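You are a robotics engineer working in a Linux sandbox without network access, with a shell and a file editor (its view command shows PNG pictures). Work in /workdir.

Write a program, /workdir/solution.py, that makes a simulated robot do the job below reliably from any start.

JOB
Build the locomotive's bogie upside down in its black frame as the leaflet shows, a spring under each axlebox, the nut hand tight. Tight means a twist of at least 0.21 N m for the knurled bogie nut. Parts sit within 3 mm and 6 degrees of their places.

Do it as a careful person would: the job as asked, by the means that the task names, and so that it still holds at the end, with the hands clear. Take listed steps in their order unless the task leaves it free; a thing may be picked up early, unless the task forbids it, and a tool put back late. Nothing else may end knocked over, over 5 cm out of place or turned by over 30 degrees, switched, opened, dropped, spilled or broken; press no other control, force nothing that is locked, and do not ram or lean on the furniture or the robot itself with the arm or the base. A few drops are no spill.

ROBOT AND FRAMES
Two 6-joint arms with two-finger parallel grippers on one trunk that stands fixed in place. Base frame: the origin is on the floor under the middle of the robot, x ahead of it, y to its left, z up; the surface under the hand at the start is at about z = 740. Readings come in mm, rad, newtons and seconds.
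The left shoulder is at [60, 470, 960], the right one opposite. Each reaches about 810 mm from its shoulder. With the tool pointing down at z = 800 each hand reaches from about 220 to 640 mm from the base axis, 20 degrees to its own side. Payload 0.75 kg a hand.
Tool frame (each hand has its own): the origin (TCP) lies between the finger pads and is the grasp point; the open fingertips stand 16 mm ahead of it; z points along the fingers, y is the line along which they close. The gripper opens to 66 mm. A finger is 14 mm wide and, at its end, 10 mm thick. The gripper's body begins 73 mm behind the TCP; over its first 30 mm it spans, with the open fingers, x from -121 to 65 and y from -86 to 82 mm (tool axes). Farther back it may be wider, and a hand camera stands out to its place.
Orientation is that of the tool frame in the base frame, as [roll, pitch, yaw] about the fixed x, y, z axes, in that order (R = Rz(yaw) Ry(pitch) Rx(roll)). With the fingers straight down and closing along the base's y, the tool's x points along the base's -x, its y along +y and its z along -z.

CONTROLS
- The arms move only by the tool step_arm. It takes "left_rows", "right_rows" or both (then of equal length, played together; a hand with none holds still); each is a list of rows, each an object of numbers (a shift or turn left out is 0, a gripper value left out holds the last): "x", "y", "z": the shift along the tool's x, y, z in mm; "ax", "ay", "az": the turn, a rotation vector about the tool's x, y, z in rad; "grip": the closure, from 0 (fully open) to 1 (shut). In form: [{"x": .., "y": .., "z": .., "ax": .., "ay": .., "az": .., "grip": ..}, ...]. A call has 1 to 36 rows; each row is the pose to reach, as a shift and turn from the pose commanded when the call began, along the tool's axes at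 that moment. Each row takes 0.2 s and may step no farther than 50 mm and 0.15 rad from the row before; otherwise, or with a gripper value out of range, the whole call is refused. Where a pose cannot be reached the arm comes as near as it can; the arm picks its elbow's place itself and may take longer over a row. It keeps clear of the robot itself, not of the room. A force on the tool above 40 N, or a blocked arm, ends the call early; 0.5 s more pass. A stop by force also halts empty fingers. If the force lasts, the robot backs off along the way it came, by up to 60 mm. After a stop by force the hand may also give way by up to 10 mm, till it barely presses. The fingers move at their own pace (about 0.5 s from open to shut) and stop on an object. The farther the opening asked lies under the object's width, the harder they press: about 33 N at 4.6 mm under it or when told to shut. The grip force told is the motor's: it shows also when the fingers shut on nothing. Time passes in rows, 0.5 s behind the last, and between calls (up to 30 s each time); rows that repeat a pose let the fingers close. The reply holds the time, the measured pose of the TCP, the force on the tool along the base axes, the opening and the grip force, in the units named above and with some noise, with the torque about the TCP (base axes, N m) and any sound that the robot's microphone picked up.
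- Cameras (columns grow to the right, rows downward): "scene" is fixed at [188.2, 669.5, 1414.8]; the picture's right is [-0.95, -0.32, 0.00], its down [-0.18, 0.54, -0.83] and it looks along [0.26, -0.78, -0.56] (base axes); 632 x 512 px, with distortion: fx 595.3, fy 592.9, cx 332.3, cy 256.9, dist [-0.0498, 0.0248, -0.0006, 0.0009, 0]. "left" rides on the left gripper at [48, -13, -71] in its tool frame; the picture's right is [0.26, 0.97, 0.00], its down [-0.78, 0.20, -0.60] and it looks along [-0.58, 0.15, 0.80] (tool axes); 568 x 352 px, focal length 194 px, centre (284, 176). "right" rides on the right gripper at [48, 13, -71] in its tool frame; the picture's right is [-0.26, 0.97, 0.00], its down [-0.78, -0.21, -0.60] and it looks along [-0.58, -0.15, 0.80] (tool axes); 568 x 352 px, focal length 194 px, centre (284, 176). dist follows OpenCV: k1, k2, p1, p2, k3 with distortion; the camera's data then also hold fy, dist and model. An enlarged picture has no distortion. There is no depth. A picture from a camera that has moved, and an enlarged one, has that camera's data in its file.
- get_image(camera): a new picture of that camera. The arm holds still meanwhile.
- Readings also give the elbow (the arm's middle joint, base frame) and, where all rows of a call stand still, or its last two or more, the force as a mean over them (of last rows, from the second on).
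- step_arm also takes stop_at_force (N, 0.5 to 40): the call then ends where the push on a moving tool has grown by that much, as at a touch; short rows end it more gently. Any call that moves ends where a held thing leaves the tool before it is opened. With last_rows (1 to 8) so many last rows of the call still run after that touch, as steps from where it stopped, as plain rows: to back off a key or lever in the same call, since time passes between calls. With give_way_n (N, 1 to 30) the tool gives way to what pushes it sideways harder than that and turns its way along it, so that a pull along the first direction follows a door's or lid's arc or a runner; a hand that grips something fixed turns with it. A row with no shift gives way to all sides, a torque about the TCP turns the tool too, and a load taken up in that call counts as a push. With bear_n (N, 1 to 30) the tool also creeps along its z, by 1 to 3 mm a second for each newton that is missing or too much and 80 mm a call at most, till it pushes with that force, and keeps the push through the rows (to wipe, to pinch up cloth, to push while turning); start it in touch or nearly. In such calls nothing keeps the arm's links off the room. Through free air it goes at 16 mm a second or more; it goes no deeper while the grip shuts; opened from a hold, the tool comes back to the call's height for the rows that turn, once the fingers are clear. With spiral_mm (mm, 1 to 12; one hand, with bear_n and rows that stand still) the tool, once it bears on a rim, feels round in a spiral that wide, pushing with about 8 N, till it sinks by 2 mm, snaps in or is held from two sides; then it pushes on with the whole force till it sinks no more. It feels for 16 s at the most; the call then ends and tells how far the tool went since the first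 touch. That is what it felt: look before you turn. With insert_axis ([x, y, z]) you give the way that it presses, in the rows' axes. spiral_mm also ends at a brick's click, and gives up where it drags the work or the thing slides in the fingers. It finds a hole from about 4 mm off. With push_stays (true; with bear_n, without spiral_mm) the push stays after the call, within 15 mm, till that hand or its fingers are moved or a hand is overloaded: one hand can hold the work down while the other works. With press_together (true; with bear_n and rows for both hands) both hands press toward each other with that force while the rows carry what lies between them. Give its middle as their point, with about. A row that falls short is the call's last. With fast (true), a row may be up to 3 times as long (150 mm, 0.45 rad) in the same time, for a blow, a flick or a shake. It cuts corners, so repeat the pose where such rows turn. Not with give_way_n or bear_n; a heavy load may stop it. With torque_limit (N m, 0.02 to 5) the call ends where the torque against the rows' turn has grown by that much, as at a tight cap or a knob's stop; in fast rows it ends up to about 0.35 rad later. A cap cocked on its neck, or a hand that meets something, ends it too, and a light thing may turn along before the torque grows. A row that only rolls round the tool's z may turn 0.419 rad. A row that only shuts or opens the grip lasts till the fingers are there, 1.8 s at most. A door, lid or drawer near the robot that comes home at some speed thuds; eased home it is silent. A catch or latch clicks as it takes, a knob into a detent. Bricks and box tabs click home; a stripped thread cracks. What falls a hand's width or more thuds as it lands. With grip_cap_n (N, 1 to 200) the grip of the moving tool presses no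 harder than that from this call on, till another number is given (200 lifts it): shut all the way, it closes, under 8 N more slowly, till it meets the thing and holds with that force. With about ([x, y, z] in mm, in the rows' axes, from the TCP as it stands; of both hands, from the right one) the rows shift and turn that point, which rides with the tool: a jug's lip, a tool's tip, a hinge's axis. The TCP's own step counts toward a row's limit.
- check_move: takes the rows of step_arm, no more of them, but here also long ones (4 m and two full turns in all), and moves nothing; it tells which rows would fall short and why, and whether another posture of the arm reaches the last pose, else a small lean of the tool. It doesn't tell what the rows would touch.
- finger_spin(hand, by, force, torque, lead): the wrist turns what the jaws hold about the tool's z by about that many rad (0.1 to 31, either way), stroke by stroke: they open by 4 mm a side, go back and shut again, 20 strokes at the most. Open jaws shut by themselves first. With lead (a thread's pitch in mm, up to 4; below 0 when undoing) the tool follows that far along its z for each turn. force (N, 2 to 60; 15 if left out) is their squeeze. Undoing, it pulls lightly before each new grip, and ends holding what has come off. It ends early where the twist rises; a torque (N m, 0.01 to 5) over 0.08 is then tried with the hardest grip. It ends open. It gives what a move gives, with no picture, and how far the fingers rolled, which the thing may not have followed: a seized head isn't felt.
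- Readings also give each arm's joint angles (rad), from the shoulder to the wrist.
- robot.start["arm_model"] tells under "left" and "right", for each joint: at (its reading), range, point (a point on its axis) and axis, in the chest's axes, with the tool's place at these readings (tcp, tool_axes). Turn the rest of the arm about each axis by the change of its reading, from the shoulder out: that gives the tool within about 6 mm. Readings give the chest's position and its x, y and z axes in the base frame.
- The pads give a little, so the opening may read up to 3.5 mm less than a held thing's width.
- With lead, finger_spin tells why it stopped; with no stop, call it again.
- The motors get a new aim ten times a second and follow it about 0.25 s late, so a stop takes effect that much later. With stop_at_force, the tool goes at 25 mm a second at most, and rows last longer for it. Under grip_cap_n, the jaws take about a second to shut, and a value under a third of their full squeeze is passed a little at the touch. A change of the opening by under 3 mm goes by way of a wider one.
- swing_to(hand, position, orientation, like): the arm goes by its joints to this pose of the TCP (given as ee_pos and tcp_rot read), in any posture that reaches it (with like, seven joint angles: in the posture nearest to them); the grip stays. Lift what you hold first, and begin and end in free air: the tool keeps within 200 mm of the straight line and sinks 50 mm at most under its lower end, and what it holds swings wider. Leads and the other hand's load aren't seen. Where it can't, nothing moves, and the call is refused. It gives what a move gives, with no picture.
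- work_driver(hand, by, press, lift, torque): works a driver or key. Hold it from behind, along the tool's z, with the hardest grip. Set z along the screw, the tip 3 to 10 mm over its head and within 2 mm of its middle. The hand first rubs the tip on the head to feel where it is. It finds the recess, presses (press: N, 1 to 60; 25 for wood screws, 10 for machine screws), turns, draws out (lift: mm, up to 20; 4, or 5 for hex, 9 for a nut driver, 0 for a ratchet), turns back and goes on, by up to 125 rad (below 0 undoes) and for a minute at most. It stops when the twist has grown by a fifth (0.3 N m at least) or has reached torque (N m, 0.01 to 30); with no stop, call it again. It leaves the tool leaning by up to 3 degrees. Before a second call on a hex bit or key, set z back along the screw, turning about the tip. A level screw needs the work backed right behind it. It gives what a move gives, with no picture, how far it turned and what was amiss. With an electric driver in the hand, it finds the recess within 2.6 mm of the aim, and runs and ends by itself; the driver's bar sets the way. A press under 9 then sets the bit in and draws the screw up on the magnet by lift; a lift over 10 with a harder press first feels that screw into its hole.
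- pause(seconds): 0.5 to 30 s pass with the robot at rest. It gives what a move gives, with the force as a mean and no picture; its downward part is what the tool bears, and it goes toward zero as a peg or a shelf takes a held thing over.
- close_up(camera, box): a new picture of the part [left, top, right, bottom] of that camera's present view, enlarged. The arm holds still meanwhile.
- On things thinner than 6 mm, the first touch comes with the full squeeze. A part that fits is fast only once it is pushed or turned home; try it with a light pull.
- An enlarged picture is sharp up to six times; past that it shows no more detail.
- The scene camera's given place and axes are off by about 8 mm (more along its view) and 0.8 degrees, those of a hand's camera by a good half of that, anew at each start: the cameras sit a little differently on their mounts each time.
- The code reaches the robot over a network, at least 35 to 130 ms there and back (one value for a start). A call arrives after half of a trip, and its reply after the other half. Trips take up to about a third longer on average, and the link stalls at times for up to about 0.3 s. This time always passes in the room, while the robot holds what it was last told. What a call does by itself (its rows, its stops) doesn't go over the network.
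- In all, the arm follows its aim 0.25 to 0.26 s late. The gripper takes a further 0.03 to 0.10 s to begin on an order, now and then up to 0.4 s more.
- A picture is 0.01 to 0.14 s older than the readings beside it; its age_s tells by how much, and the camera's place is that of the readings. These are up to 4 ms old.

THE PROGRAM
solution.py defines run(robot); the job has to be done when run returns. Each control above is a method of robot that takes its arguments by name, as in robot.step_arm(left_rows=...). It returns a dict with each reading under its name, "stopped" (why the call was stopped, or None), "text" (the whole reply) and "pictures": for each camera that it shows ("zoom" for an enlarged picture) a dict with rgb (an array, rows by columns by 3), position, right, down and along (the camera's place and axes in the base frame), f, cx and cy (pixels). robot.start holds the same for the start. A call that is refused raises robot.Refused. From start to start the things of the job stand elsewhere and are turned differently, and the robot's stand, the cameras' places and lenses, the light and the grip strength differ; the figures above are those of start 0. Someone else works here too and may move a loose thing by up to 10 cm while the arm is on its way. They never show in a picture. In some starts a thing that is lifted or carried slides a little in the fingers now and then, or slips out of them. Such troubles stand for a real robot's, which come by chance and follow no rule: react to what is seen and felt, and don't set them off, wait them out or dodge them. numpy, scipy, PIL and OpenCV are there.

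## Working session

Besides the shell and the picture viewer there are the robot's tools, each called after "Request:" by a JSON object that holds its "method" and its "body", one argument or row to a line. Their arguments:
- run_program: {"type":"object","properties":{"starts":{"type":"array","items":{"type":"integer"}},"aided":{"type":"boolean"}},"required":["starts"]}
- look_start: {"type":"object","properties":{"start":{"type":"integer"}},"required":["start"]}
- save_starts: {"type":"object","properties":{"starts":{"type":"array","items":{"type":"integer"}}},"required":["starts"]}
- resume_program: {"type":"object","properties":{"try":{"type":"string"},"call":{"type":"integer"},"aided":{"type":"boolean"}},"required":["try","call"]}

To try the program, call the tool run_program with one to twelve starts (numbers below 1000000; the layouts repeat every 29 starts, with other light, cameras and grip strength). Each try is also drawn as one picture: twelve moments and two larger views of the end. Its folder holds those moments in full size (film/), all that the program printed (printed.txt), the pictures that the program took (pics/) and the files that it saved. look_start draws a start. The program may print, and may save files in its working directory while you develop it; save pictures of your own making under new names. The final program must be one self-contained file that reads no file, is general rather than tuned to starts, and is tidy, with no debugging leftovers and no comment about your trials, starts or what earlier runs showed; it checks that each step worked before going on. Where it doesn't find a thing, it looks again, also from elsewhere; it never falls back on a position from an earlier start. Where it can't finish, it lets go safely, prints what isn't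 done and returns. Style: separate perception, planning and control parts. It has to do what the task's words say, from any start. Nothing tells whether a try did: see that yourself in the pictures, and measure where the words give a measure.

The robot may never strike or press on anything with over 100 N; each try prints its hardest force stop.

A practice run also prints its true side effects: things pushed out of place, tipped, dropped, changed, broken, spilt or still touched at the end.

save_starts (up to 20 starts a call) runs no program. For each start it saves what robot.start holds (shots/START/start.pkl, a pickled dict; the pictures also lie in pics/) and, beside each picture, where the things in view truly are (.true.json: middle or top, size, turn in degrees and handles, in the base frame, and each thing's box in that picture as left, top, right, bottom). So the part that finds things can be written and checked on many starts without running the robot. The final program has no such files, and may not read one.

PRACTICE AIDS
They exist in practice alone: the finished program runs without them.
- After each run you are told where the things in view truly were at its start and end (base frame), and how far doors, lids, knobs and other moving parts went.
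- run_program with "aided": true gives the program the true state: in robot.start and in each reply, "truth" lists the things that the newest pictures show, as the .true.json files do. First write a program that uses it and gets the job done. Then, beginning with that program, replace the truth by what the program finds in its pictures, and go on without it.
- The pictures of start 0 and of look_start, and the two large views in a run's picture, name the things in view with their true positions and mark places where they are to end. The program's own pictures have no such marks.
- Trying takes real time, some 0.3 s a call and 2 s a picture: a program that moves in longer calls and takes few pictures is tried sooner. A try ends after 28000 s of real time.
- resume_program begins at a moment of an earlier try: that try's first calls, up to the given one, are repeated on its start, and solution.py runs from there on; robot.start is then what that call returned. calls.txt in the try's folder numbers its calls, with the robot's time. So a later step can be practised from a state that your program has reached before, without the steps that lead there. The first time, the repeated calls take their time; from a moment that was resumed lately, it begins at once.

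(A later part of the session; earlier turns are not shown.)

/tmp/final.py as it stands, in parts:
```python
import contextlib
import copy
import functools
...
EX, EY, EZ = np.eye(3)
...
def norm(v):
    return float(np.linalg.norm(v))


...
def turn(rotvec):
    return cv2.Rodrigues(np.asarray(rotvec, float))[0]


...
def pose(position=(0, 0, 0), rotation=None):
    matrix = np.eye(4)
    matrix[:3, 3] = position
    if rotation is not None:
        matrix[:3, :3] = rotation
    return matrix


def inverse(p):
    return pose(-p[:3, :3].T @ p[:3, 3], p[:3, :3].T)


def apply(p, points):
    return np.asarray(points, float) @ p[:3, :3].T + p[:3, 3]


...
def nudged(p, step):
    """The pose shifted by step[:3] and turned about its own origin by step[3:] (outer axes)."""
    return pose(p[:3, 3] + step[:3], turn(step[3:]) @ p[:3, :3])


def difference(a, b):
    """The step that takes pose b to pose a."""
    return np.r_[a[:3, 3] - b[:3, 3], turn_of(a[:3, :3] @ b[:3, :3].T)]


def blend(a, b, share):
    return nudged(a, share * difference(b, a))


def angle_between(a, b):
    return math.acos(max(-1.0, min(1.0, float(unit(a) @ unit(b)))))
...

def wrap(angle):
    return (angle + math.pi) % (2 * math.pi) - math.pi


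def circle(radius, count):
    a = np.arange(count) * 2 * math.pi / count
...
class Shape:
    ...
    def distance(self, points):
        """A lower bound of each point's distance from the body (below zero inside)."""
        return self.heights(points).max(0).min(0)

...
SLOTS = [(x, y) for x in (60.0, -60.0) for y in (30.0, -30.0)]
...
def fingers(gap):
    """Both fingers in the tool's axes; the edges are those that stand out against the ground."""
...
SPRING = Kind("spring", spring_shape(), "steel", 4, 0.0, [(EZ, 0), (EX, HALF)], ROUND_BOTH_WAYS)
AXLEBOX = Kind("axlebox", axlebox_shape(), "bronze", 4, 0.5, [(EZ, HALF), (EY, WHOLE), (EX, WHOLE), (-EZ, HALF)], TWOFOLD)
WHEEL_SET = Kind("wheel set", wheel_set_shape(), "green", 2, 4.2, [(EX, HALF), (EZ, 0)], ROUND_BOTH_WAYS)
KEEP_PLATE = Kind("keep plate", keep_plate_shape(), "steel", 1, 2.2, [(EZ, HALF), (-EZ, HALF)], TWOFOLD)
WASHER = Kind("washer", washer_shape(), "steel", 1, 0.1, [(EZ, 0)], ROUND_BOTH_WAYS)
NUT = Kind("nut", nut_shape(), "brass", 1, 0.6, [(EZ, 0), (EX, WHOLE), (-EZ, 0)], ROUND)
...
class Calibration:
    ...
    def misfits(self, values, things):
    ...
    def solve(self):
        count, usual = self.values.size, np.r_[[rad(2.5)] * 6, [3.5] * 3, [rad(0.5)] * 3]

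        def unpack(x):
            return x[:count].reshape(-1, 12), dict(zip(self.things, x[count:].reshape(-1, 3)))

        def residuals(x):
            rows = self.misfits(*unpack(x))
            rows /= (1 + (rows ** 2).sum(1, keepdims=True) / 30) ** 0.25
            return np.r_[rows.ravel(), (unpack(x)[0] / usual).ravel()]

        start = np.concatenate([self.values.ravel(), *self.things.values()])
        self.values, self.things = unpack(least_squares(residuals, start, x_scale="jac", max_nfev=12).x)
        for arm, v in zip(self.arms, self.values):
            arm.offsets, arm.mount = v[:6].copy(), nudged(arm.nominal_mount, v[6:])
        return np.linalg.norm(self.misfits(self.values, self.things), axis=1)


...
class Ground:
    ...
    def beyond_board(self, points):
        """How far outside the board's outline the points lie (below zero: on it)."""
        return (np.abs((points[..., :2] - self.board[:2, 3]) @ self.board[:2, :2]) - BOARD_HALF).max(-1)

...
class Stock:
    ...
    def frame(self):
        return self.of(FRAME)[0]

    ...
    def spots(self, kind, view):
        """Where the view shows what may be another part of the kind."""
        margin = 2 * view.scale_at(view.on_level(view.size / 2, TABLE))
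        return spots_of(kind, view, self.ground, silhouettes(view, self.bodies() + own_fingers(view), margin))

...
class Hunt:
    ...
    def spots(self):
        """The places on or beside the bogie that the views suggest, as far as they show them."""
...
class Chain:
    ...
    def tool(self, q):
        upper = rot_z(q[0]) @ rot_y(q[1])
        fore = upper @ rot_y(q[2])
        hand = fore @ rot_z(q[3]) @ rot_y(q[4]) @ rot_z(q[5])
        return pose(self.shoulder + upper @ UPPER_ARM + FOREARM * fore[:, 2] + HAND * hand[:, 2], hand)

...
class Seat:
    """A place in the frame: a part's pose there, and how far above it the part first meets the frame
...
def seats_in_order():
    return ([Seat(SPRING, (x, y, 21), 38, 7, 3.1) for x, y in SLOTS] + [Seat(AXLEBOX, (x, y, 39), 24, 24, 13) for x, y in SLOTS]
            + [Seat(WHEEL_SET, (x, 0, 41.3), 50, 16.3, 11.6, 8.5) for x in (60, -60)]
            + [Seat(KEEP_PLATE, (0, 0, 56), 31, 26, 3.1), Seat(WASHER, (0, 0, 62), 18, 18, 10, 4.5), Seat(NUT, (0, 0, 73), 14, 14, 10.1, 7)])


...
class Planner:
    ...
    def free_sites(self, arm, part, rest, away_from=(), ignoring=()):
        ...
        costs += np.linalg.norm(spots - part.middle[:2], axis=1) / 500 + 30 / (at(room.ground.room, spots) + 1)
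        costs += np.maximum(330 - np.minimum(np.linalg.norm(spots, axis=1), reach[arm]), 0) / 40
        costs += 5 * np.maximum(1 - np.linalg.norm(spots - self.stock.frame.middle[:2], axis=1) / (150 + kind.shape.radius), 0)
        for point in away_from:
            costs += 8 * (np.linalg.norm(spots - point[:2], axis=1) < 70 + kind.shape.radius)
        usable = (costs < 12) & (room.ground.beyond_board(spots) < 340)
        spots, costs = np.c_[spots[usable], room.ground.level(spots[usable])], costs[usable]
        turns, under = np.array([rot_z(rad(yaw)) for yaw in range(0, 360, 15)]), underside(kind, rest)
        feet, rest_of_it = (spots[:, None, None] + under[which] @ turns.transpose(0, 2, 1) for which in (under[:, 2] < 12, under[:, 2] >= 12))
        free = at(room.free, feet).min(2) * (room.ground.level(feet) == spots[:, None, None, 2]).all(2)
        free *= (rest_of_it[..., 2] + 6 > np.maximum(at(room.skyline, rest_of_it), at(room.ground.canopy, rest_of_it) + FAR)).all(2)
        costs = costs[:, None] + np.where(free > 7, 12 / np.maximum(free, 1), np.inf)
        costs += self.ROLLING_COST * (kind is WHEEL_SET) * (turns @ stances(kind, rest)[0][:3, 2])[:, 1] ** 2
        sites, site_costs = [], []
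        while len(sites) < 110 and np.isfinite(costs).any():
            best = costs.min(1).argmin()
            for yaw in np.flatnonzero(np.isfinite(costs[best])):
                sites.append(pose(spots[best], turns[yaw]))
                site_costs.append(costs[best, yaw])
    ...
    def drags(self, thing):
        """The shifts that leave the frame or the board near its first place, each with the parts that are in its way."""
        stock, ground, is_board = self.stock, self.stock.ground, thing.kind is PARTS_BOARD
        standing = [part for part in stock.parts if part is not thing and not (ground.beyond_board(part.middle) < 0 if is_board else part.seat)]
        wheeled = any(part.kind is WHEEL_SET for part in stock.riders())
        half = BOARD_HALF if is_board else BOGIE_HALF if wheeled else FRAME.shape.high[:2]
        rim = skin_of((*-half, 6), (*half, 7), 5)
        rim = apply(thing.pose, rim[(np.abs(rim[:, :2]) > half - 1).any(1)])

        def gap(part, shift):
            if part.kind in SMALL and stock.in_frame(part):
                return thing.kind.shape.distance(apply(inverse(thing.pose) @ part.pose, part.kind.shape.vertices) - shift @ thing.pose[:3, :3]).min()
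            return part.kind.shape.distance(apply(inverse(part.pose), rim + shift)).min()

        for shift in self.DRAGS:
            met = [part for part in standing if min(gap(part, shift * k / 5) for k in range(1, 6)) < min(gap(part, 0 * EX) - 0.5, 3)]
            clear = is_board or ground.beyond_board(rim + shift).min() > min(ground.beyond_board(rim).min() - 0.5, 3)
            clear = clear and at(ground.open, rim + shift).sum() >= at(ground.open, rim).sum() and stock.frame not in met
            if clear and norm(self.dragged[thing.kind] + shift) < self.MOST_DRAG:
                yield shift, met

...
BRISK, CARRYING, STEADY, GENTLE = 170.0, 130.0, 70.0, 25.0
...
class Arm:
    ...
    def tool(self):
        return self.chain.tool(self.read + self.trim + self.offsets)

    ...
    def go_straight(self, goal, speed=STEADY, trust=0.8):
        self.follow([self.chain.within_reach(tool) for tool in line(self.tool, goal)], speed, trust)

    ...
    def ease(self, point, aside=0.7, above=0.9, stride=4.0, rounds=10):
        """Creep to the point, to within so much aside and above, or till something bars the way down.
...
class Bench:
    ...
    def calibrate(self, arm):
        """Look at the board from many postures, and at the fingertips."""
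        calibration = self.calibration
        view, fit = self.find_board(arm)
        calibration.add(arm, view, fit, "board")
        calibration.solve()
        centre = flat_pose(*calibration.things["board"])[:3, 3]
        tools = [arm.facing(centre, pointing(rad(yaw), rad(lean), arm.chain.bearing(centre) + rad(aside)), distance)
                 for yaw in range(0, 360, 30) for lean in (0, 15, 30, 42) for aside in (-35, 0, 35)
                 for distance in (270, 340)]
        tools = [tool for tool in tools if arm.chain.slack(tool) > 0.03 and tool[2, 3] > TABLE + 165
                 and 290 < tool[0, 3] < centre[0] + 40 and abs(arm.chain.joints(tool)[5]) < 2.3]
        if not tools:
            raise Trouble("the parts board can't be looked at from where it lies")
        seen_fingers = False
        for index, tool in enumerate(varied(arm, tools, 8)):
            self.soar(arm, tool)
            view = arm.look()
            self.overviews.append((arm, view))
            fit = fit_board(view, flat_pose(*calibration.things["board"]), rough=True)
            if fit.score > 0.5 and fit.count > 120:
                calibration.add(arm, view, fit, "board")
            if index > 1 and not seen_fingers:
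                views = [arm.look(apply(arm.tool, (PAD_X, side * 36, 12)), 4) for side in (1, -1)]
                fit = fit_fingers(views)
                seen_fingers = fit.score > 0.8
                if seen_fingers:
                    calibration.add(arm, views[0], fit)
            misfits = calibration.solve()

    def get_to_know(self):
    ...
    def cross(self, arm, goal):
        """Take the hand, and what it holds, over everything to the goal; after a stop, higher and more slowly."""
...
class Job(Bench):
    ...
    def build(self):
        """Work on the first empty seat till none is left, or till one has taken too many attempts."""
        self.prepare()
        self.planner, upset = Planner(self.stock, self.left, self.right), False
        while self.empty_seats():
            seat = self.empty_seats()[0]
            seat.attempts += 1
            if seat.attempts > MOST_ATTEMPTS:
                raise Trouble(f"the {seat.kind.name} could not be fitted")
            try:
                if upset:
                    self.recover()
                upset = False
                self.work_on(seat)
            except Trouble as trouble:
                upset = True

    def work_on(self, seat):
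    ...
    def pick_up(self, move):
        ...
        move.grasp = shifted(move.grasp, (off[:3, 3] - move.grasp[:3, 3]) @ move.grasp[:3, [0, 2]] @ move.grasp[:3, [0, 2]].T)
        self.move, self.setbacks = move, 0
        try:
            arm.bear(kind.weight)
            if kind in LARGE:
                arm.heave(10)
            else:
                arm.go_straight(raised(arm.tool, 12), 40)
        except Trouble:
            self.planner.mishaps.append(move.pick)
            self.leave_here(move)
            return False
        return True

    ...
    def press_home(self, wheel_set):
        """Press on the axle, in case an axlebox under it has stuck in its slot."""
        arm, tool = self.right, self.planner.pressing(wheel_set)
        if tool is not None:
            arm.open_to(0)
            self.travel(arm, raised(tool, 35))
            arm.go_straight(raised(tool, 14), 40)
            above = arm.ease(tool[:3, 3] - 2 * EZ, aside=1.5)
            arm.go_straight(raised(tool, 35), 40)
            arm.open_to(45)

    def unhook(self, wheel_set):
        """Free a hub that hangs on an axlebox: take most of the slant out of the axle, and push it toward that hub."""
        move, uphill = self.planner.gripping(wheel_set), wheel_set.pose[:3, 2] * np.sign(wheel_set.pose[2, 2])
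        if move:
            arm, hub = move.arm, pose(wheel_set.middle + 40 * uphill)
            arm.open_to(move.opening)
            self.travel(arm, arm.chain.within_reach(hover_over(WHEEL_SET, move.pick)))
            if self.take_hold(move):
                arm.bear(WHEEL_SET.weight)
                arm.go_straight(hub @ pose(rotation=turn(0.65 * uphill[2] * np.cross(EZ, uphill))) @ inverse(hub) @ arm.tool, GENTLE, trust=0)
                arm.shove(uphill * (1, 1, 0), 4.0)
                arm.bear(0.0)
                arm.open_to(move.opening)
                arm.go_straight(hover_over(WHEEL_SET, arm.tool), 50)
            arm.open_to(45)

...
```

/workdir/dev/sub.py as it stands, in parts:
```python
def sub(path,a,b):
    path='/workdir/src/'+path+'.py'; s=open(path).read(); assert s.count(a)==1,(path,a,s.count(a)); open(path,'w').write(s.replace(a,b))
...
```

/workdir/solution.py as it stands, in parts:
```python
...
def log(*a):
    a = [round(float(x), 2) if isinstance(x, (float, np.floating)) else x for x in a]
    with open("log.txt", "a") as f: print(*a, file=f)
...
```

```bash
cd /workdir; python3 - <<'E'
exec(open('dev/sub.py').read())
sub('a_geom','''def blend(a, b, share):
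    return nudged(a, share * difference(b, a))


''','')
sub('a_geom','''def wrap(angle):
    return (angle + math.pi) % (2 * math.pi) - math.pi


''','')
sub('a_geom','''import contextlib
''','''"""Builds the locomotive's bogie upside down in its frame.

The order is the leaflet's: four springs, four axleboxes, two wheel sets, the keep plate, the washer and the nut.

Perception fits shapes of the known parts to the hand cameras' pictures, and calibrates both arms on the parts board.
Planning chooses the arm, the grasp and the way for each part, with stops on the table where it has to be turned over
or handed from the left arm to the right. Control makes the moves, looks after each one whether it has worked, and
searches anew for whatever has been moved or has slipped from the fingers.
"""

import contextlib
''')
sub('h_eyes','''            misfits = calibration.solve()
        log(misfits, calibration''','''            calibration.solve()
        log(calibration''')
sub('i_job','''            above = arm.ease(tool[:3, 3] - 2 * EZ, aside=1.5)
            log("  PRESSED", above, arm''','''            arm.ease(tool[:3, 3] - 2 * EZ, aside=1.5)
            log("  PRESSED", arm''')
sub('i_job','''            except Trouble as trouble:
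                log("TROUBLE", trouble)  # DEV
''','''            except Trouble:
                log("TROUBLE", __import__("sys").exc_info()[1])  # DEV
''')
sub('d_calib','''        return np.linalg.norm(self.misfits(self.values, self.things), axis=1)
''','')
sub('f_task','''    return ([Seat(SPRING, (x, y, 21), 38, 7, 3.1) for x, y in SLOTS] + [Seat(AXLEBOX, (x, y, 39), 24, 24, 13) for x, y in SLOTS]
            + [Seat(WHEEL_SET, (x, 0, 41.3), 50, 16.3, 11.6, 8.5) for x in (60, -60)]
            + [Seat(KEEP_PLATE, (0, 0, 56), 31, 26, 3.1), Seat(WASHER, (0, 0, 62), 18, 18, 10, 4.5), Seat(NUT, (0, 0, 73), 14, 14, 10.1, 7)])
''','''    return [*(Seat(SPRING, (x, y, 21), 38, 7, 3.1) for x, y in SLOTS),
            *(Seat(AXLEBOX, (x, y, 39), 24, 24, 13) for x, y in SLOTS),
            *(Seat(WHEEL_SET, (x, 0, 41.3), 50, 16.3, 11.6, 8.5) for x in (60, -60)),
            Seat(KEEP_PLATE, (0, 0, 56), 31, 26, 3.1),
            Seat(WASHER, (0, 0, 62), 18, 18, 10, 4.5),
            Seat(NUT, (0, 0, 73), 14, 14, 10.1, 7)]
''')
sub('f_task','''        feet, rest_of_it = (spots[:, None, None] + under[which] @ turns.transpose(0, 2, 1) for which in (under[:, 2] < 12, under[:, 2] >= 12))
''','''        feet, rest_of_it = (spots[:, None, None] + under[which] @ turns.transpose(0, 2, 1)
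                            for which in (under[:, 2] < 12, under[:, 2] >= 12))
''')
sub('f_task','''        standing = [part for part in stock.parts if part is not thing and not (ground.beyond_board(part.middle) < 0 if is_board else part.seat)]
''','''        standing = [part for part in stock.parts
                    if part is not thing and not (ground.beyond_board(part.middle) < 0 if is_board else part.seat)]
''')
sub('f_task','''                return thing.kind.shape.distance(apply(inverse(thing.pose) @ part.pose, part.kind.shape.vertices) - shift @ thing.pose[:3, :3]).min()
''','''                points = apply(inverse(thing.pose) @ part.pose, part.kind.shape.vertices)
                return thing.kind.shape.distance(points - shift @ thing.pose[:3, :3]).min()
''')
sub('i_job','''                arm.go_straight(hub @ pose(rotation=turn(0.65 * uphill[2] * np.cross(EZ, uphill))) @ inverse(hub) @ arm.tool, GENTLE, trust=0)
''','''                levelling = pose(rotation=turn(0.65 * uphill[2] * np.cross(EZ, uphill)))
                arm.go_straight(hub @ levelling @ inverse(hub) @ arm.tool, GENTLE, trust=0)
''')
E
grep -n "solve()" src/*.py; python3 dev/build.py final; cp solution.py /tmp/final.py; python3 /tmp/lint.py | head -8; python3 dev/build.py; grep -v '# DEV' src/f_task.py | sed -n '424,600p'
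```

```text
src/h_eyes.py:64:        calibration.solve()
src/h_eyes.py:89:            calibration.solve()
3433 lines
unused local fit_coil merit 1353
longest 140 0
446         self.tone = cv2.GaussianBlur(np.log(rgb.astype(np.float32) + 25), (0, 0), 0.9)
483         return -np.diff(np.log(cv2.GaussianBlur(self.rgb.astype(np.float32), (0, 0), 1.1) + 4), axis=2)
1047             for trial in (nudged(place, step), nudged(place, -step)):
1048                 value = measure(trial)
1050                     place, best = trial, value
3422                 print("While withdrawing:", trouble)
3601 lines
                    more, openings = self.taking(arm, kind, start @ grasps[tried], widths[tried], room, others)
                    best = (costs[tried] + more).argmin()
                    moves.append(Move(arm, part, start, grasps[tried[best]], widths[tried[best]], (openings[best],) * 2,
                                      None, None, costs[tried[best]] + more[best]))
        return min((move for move in moves if np.isfinite(move.cost)), key=lambda move: move.cost, default=None)

    def difficulty(self, part, kind=FRAME, shift=0 * EX):
        """The cost of taking hold of the part in any way, supposing that no other loose part were
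        there, and that the frame or the board lay elsewhere by the shift."""
        supposed, stock = copy.copy(self), Stock(copy.copy(self.stock.ground))
        stock.parts = [copy.copy(other) for other in self.stock.parts if other not in self.stock.loose()] + [copy.copy(part)]
        stock.relocate(kind, shifted(stock.frame.pose if kind is FRAME else stock.ground.board, shift))
        supposed.stock, supposed.mishaps = stock, [] if shift.any() else self.mishaps
        moves = [supposed.gripping(stock.parts[-1], askew) for askew in {False, lies_lengthwise(part.kind, part.pose)}]
        return min((move.cost for move in moves if move), default=np.inf)

    def drags(self, thing):
        """The shifts that leave the frame or the board near its first place, each with the parts that are in its way."""
        stock, ground, is_board = self.stock, self.stock.ground, thing.kind is PARTS_BOARD
        standing = [part for part in stock.parts
                    if part is not thing and not (ground.beyond_board(part.middle) < 0 if is_board else part.seat)]
        wheeled = any(part.kind is WHEEL_SET for part in stock.riders())
        half = BOARD_HALF if is_board else BOGIE_HALF if wheeled else FRAME.shape.high[:2]
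        rim = skin_of((*-half, 6), (*half, 7), 5)
        rim = apply(thing.pose, rim[(np.abs(rim[:, :2]) > half - 1).any(1)])

        def gap(part, shift):
            if part.kind in SMALL and stock.in_frame(part):
                points = apply(inverse(thing.pose) @ part.pose, part.kind.shape.vertices)
                return thing.kind.shape.distance(points - shift @ thing.pose[:3, :3]).min()
            return part.kind.shape.distance(apply(inverse(part.pose), rim + shift)).min()

        for shift in self.DRAGS:
            met = [part for part in standing if min(gap(part, shift * k / 5) for k in range(1, 6)) < min(gap(part, 0 * EX) - 0.5, 3)]
            clear = is_board or ground.beyond_board(rim + shift).min() > min(ground.beyond_board(rim).min() - 0.5, 3)
            clear = clear and at(ground.open, rim + shift).sum() >= at(ground.open, rim).sum() and stock.frame not in met
            if clear and norm(self.dragged[thing.kind] + shift) < self.MOST_DRAG:
                yield shift, met

    def dragging(self, part):
        """A short drag of the frame or the board that makes the part much easier to take, or a move that
        clears the way for it; or None."""
        stock, best, in_the_way = self.stock, None, []
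        things = [Part(PARTS_BOARD, Fit(stock.ground.board, 1.0, 0))]
        if stock.ground.beyond_board(part.middle) > 0:
            things = [thing for thing in [stock.frame] + things if stock.ground.float_of(*part.body) < 3
                      and thing.kind.shape.distance(apply(inverse(thing.pose), part.middle[None]))[0] < 45]
        wanted = min(self.difficulty(part) - 3, self.POOR_COST + 2) if things else 0
        for thing in things if wanted > 1.5 else ():
            start, move = thing.pose, self.gripping(thing)
            for shift, met in sorted(self.drags(thing), key=lambda drag: len(drag[1])) if move else ():
                cost = 0.7 * len(met) + norm(shift) / 60
                if cost + 0.5 < wanted and part not in met and move.arm.chain.slack(shifted(move.pick, shift)) > 0:
                    cost += self.difficulty(part, thing.kind, shift)
                    if cost < wanted:
                        best, wanted, in_the_way, move.goal = move, cost, met, shifted(start, shift)
        return next(filter(None, (self.clearing(other, [other.middle]) for other in in_the_way)), None) if in_the_way else best

    def unblocking(self, part, seat, worth):
        """A move that takes away a thing which keeps the part from a way cheaper than worth, or None."""
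        near = [other for other in self.stock.loose() if other is not part]
        wanted, cost = self.plan(part, seat, ignoring=near) if near else (None, np.inf)
        if not cost < worth:
            return None
        gap = {other: min(norm(other.middle - place[:3, 3]) for place in (wanted.start, wanted.goal)) for other in near}
        near = sorted((other for other in near if gap[other] < 240), key=lambda other: gap[other] - other.kind.shape.radius)
        for other in near[::-1]:
            rest = [thing for thing in near if thing is not other]
            move, its_cost = self.plan(part, seat, ignoring=rest)
            if its_cost < cost + 2:
                near, wanted = rest, move
        taking, leaving = ([backed(tool, distance)[:3, 3] for distance in (0, 120)] for tool in (wanted.pick, wanted.goal @ wanted.grasp))
        moves = (self.clearing(other, taking + (leaving if for_good else [other.middle])) for for_good in (True, False) for other in near)
        return next(filter(None, moves), None)

    def making_room(self, seat):
        """A move that takes away a part astray in the frame, or one that the wheels would shut in; or None."""
        frame = self.stock.frame
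        for part in self.stock.loose():
            points = np.abs(apply(inverse(frame.pose) @ part.pose, part.kind.shape.vertices)[:, :2])
            under_wheels = seat.kind is WHEEL_SET and (points - BOGIE_HALF).max(1).min() < (20 if part.kind in SMALL else 4)
            astray = self.stock.in_frame(part)
            move = self.clearing(part, [frame.middle]) if under_wheels or astray else None
            if (under_wheels or astray) and (not move or move.cost > self.POOR_COST):
                move = self.dragging(part) or move
            if astray and not move:
                move = self.undoing(part)
            if move:
                return move
        return None

    def undoing(self, part):
        """A move that takes off the topmost of the fitted parts which shut in this one, or None."""
        if any(other.kind in LARGE and self.stock.in_frame(other) for other in self.stock.loose()):
            return None
        for kind, reach in ((WASHER, 200), (KEEP_PLATE, 200), (WHEEL_SET, 90), (AXLEBOX, 30)):
            covers = [other for other in self.stock.of(kind) if other.seat and norm((other.middle - part.middle)[:2]) < reach]
            if covers:
                return self.clearing(min(covers, key=lambda other: norm(other.middle - part.middle)), [self.stock.frame.middle])
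        return None

    def next_move(self, seat):
        """The move that best furthers the filling of the seat, or None."""
        move, ways = self.making_room(seat), []
        if move:
            return move
        parts = [part for part in self.stock.loose() if part.kind is seat.kind]
        for part in sorted(parts, key=lambda part: norm(part.middle - self.right.chain.shoulder) + 100 * part.misses):
            move, cost = self.plan(part, seat)
            if cost < self.POOR_COST:
                return move
            ways.append((cost, part, move))
        ways.sort(key=lambda way: way[0])
        moves = itertools.chain((self.unblocking(part, seat, cost - 5) for cost, part, _ in ways),
                                (self.dragging(part) for _, part, _ in ways), (move for _, _, move in ways),
                                (self.clearing(part, [part.middle]) for _, part, _ in ways))
        return next(filter(None, moves), None)

    def pressing(self, part):
        """The pose of the shut right hand with its tips on the middle of a wheel set's axle, or None."""
        arm, top = self.right, part.middle + 6.5 * EZ
        tools = np.array([backed(pose(top, pointing(rad(yaw), rad(lean), arm.chain.bearing(top))), TIP)
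                          for yaw in range(0, 360, 15) for lean in (0, 10, 20, 30)])
        clear = self.stock.room().clearance(raised(tools, 8), np.zeros(len(tools)))
        costs = posture_cost(arm.chain, tools) + posture_cost(arm.chain, raised(tools, 35)) + crowding(clear, 1.0)
        costs += np.abs(tools[:, :3, 1] @ part.pose[:3, 2])
        return tools[costs.argmin()] if np.isfinite(costs.min()) else None

    def adapt(self, move):
        """Keep the move's grasp for the part as now seen; tells whether that is still a good one."""
        part = move.part
        start = aligned(part.kind, part.pose, move.start)
        change, move.start = difference(start, move.start), start
        if norm(change[:3]) > 25 or norm(change[3:]) > rad(25):
            return False
        others = self.stock.room(part)
        room, pick, widths = others.with_body(part.kind.shape, start), move.pick[None], vec(move.width)
        cost, opening = self.taking(move.arm, part.kind, pick, widths, room, others)
        move.opening, height = opening[0], room.height(pick, opening)[0]
        return cost[0] < max(6.0, move.cost + 2) and height > -0.5 and move.arm.chain.slack(move.pick) > 0

    def setting_aside(self, held):
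        """A move that puts what the hand holds on a free place, or else back where it lay."""
        part = held.part
        for rest in range(len(part.kind.rests)):
            move = self.best_move(held.arm, part, held.start, rest, *self.free_sites(held.arm, part, rest), held=held)
            if move:
                return move
        held.goal, held.release, held.seat = held.start, held.opening, None
        return held
```

```bash
cd /workdir; rm -rf /tmp/src_070; cp -r src /tmp/src_070
```

```text
(no output)
```

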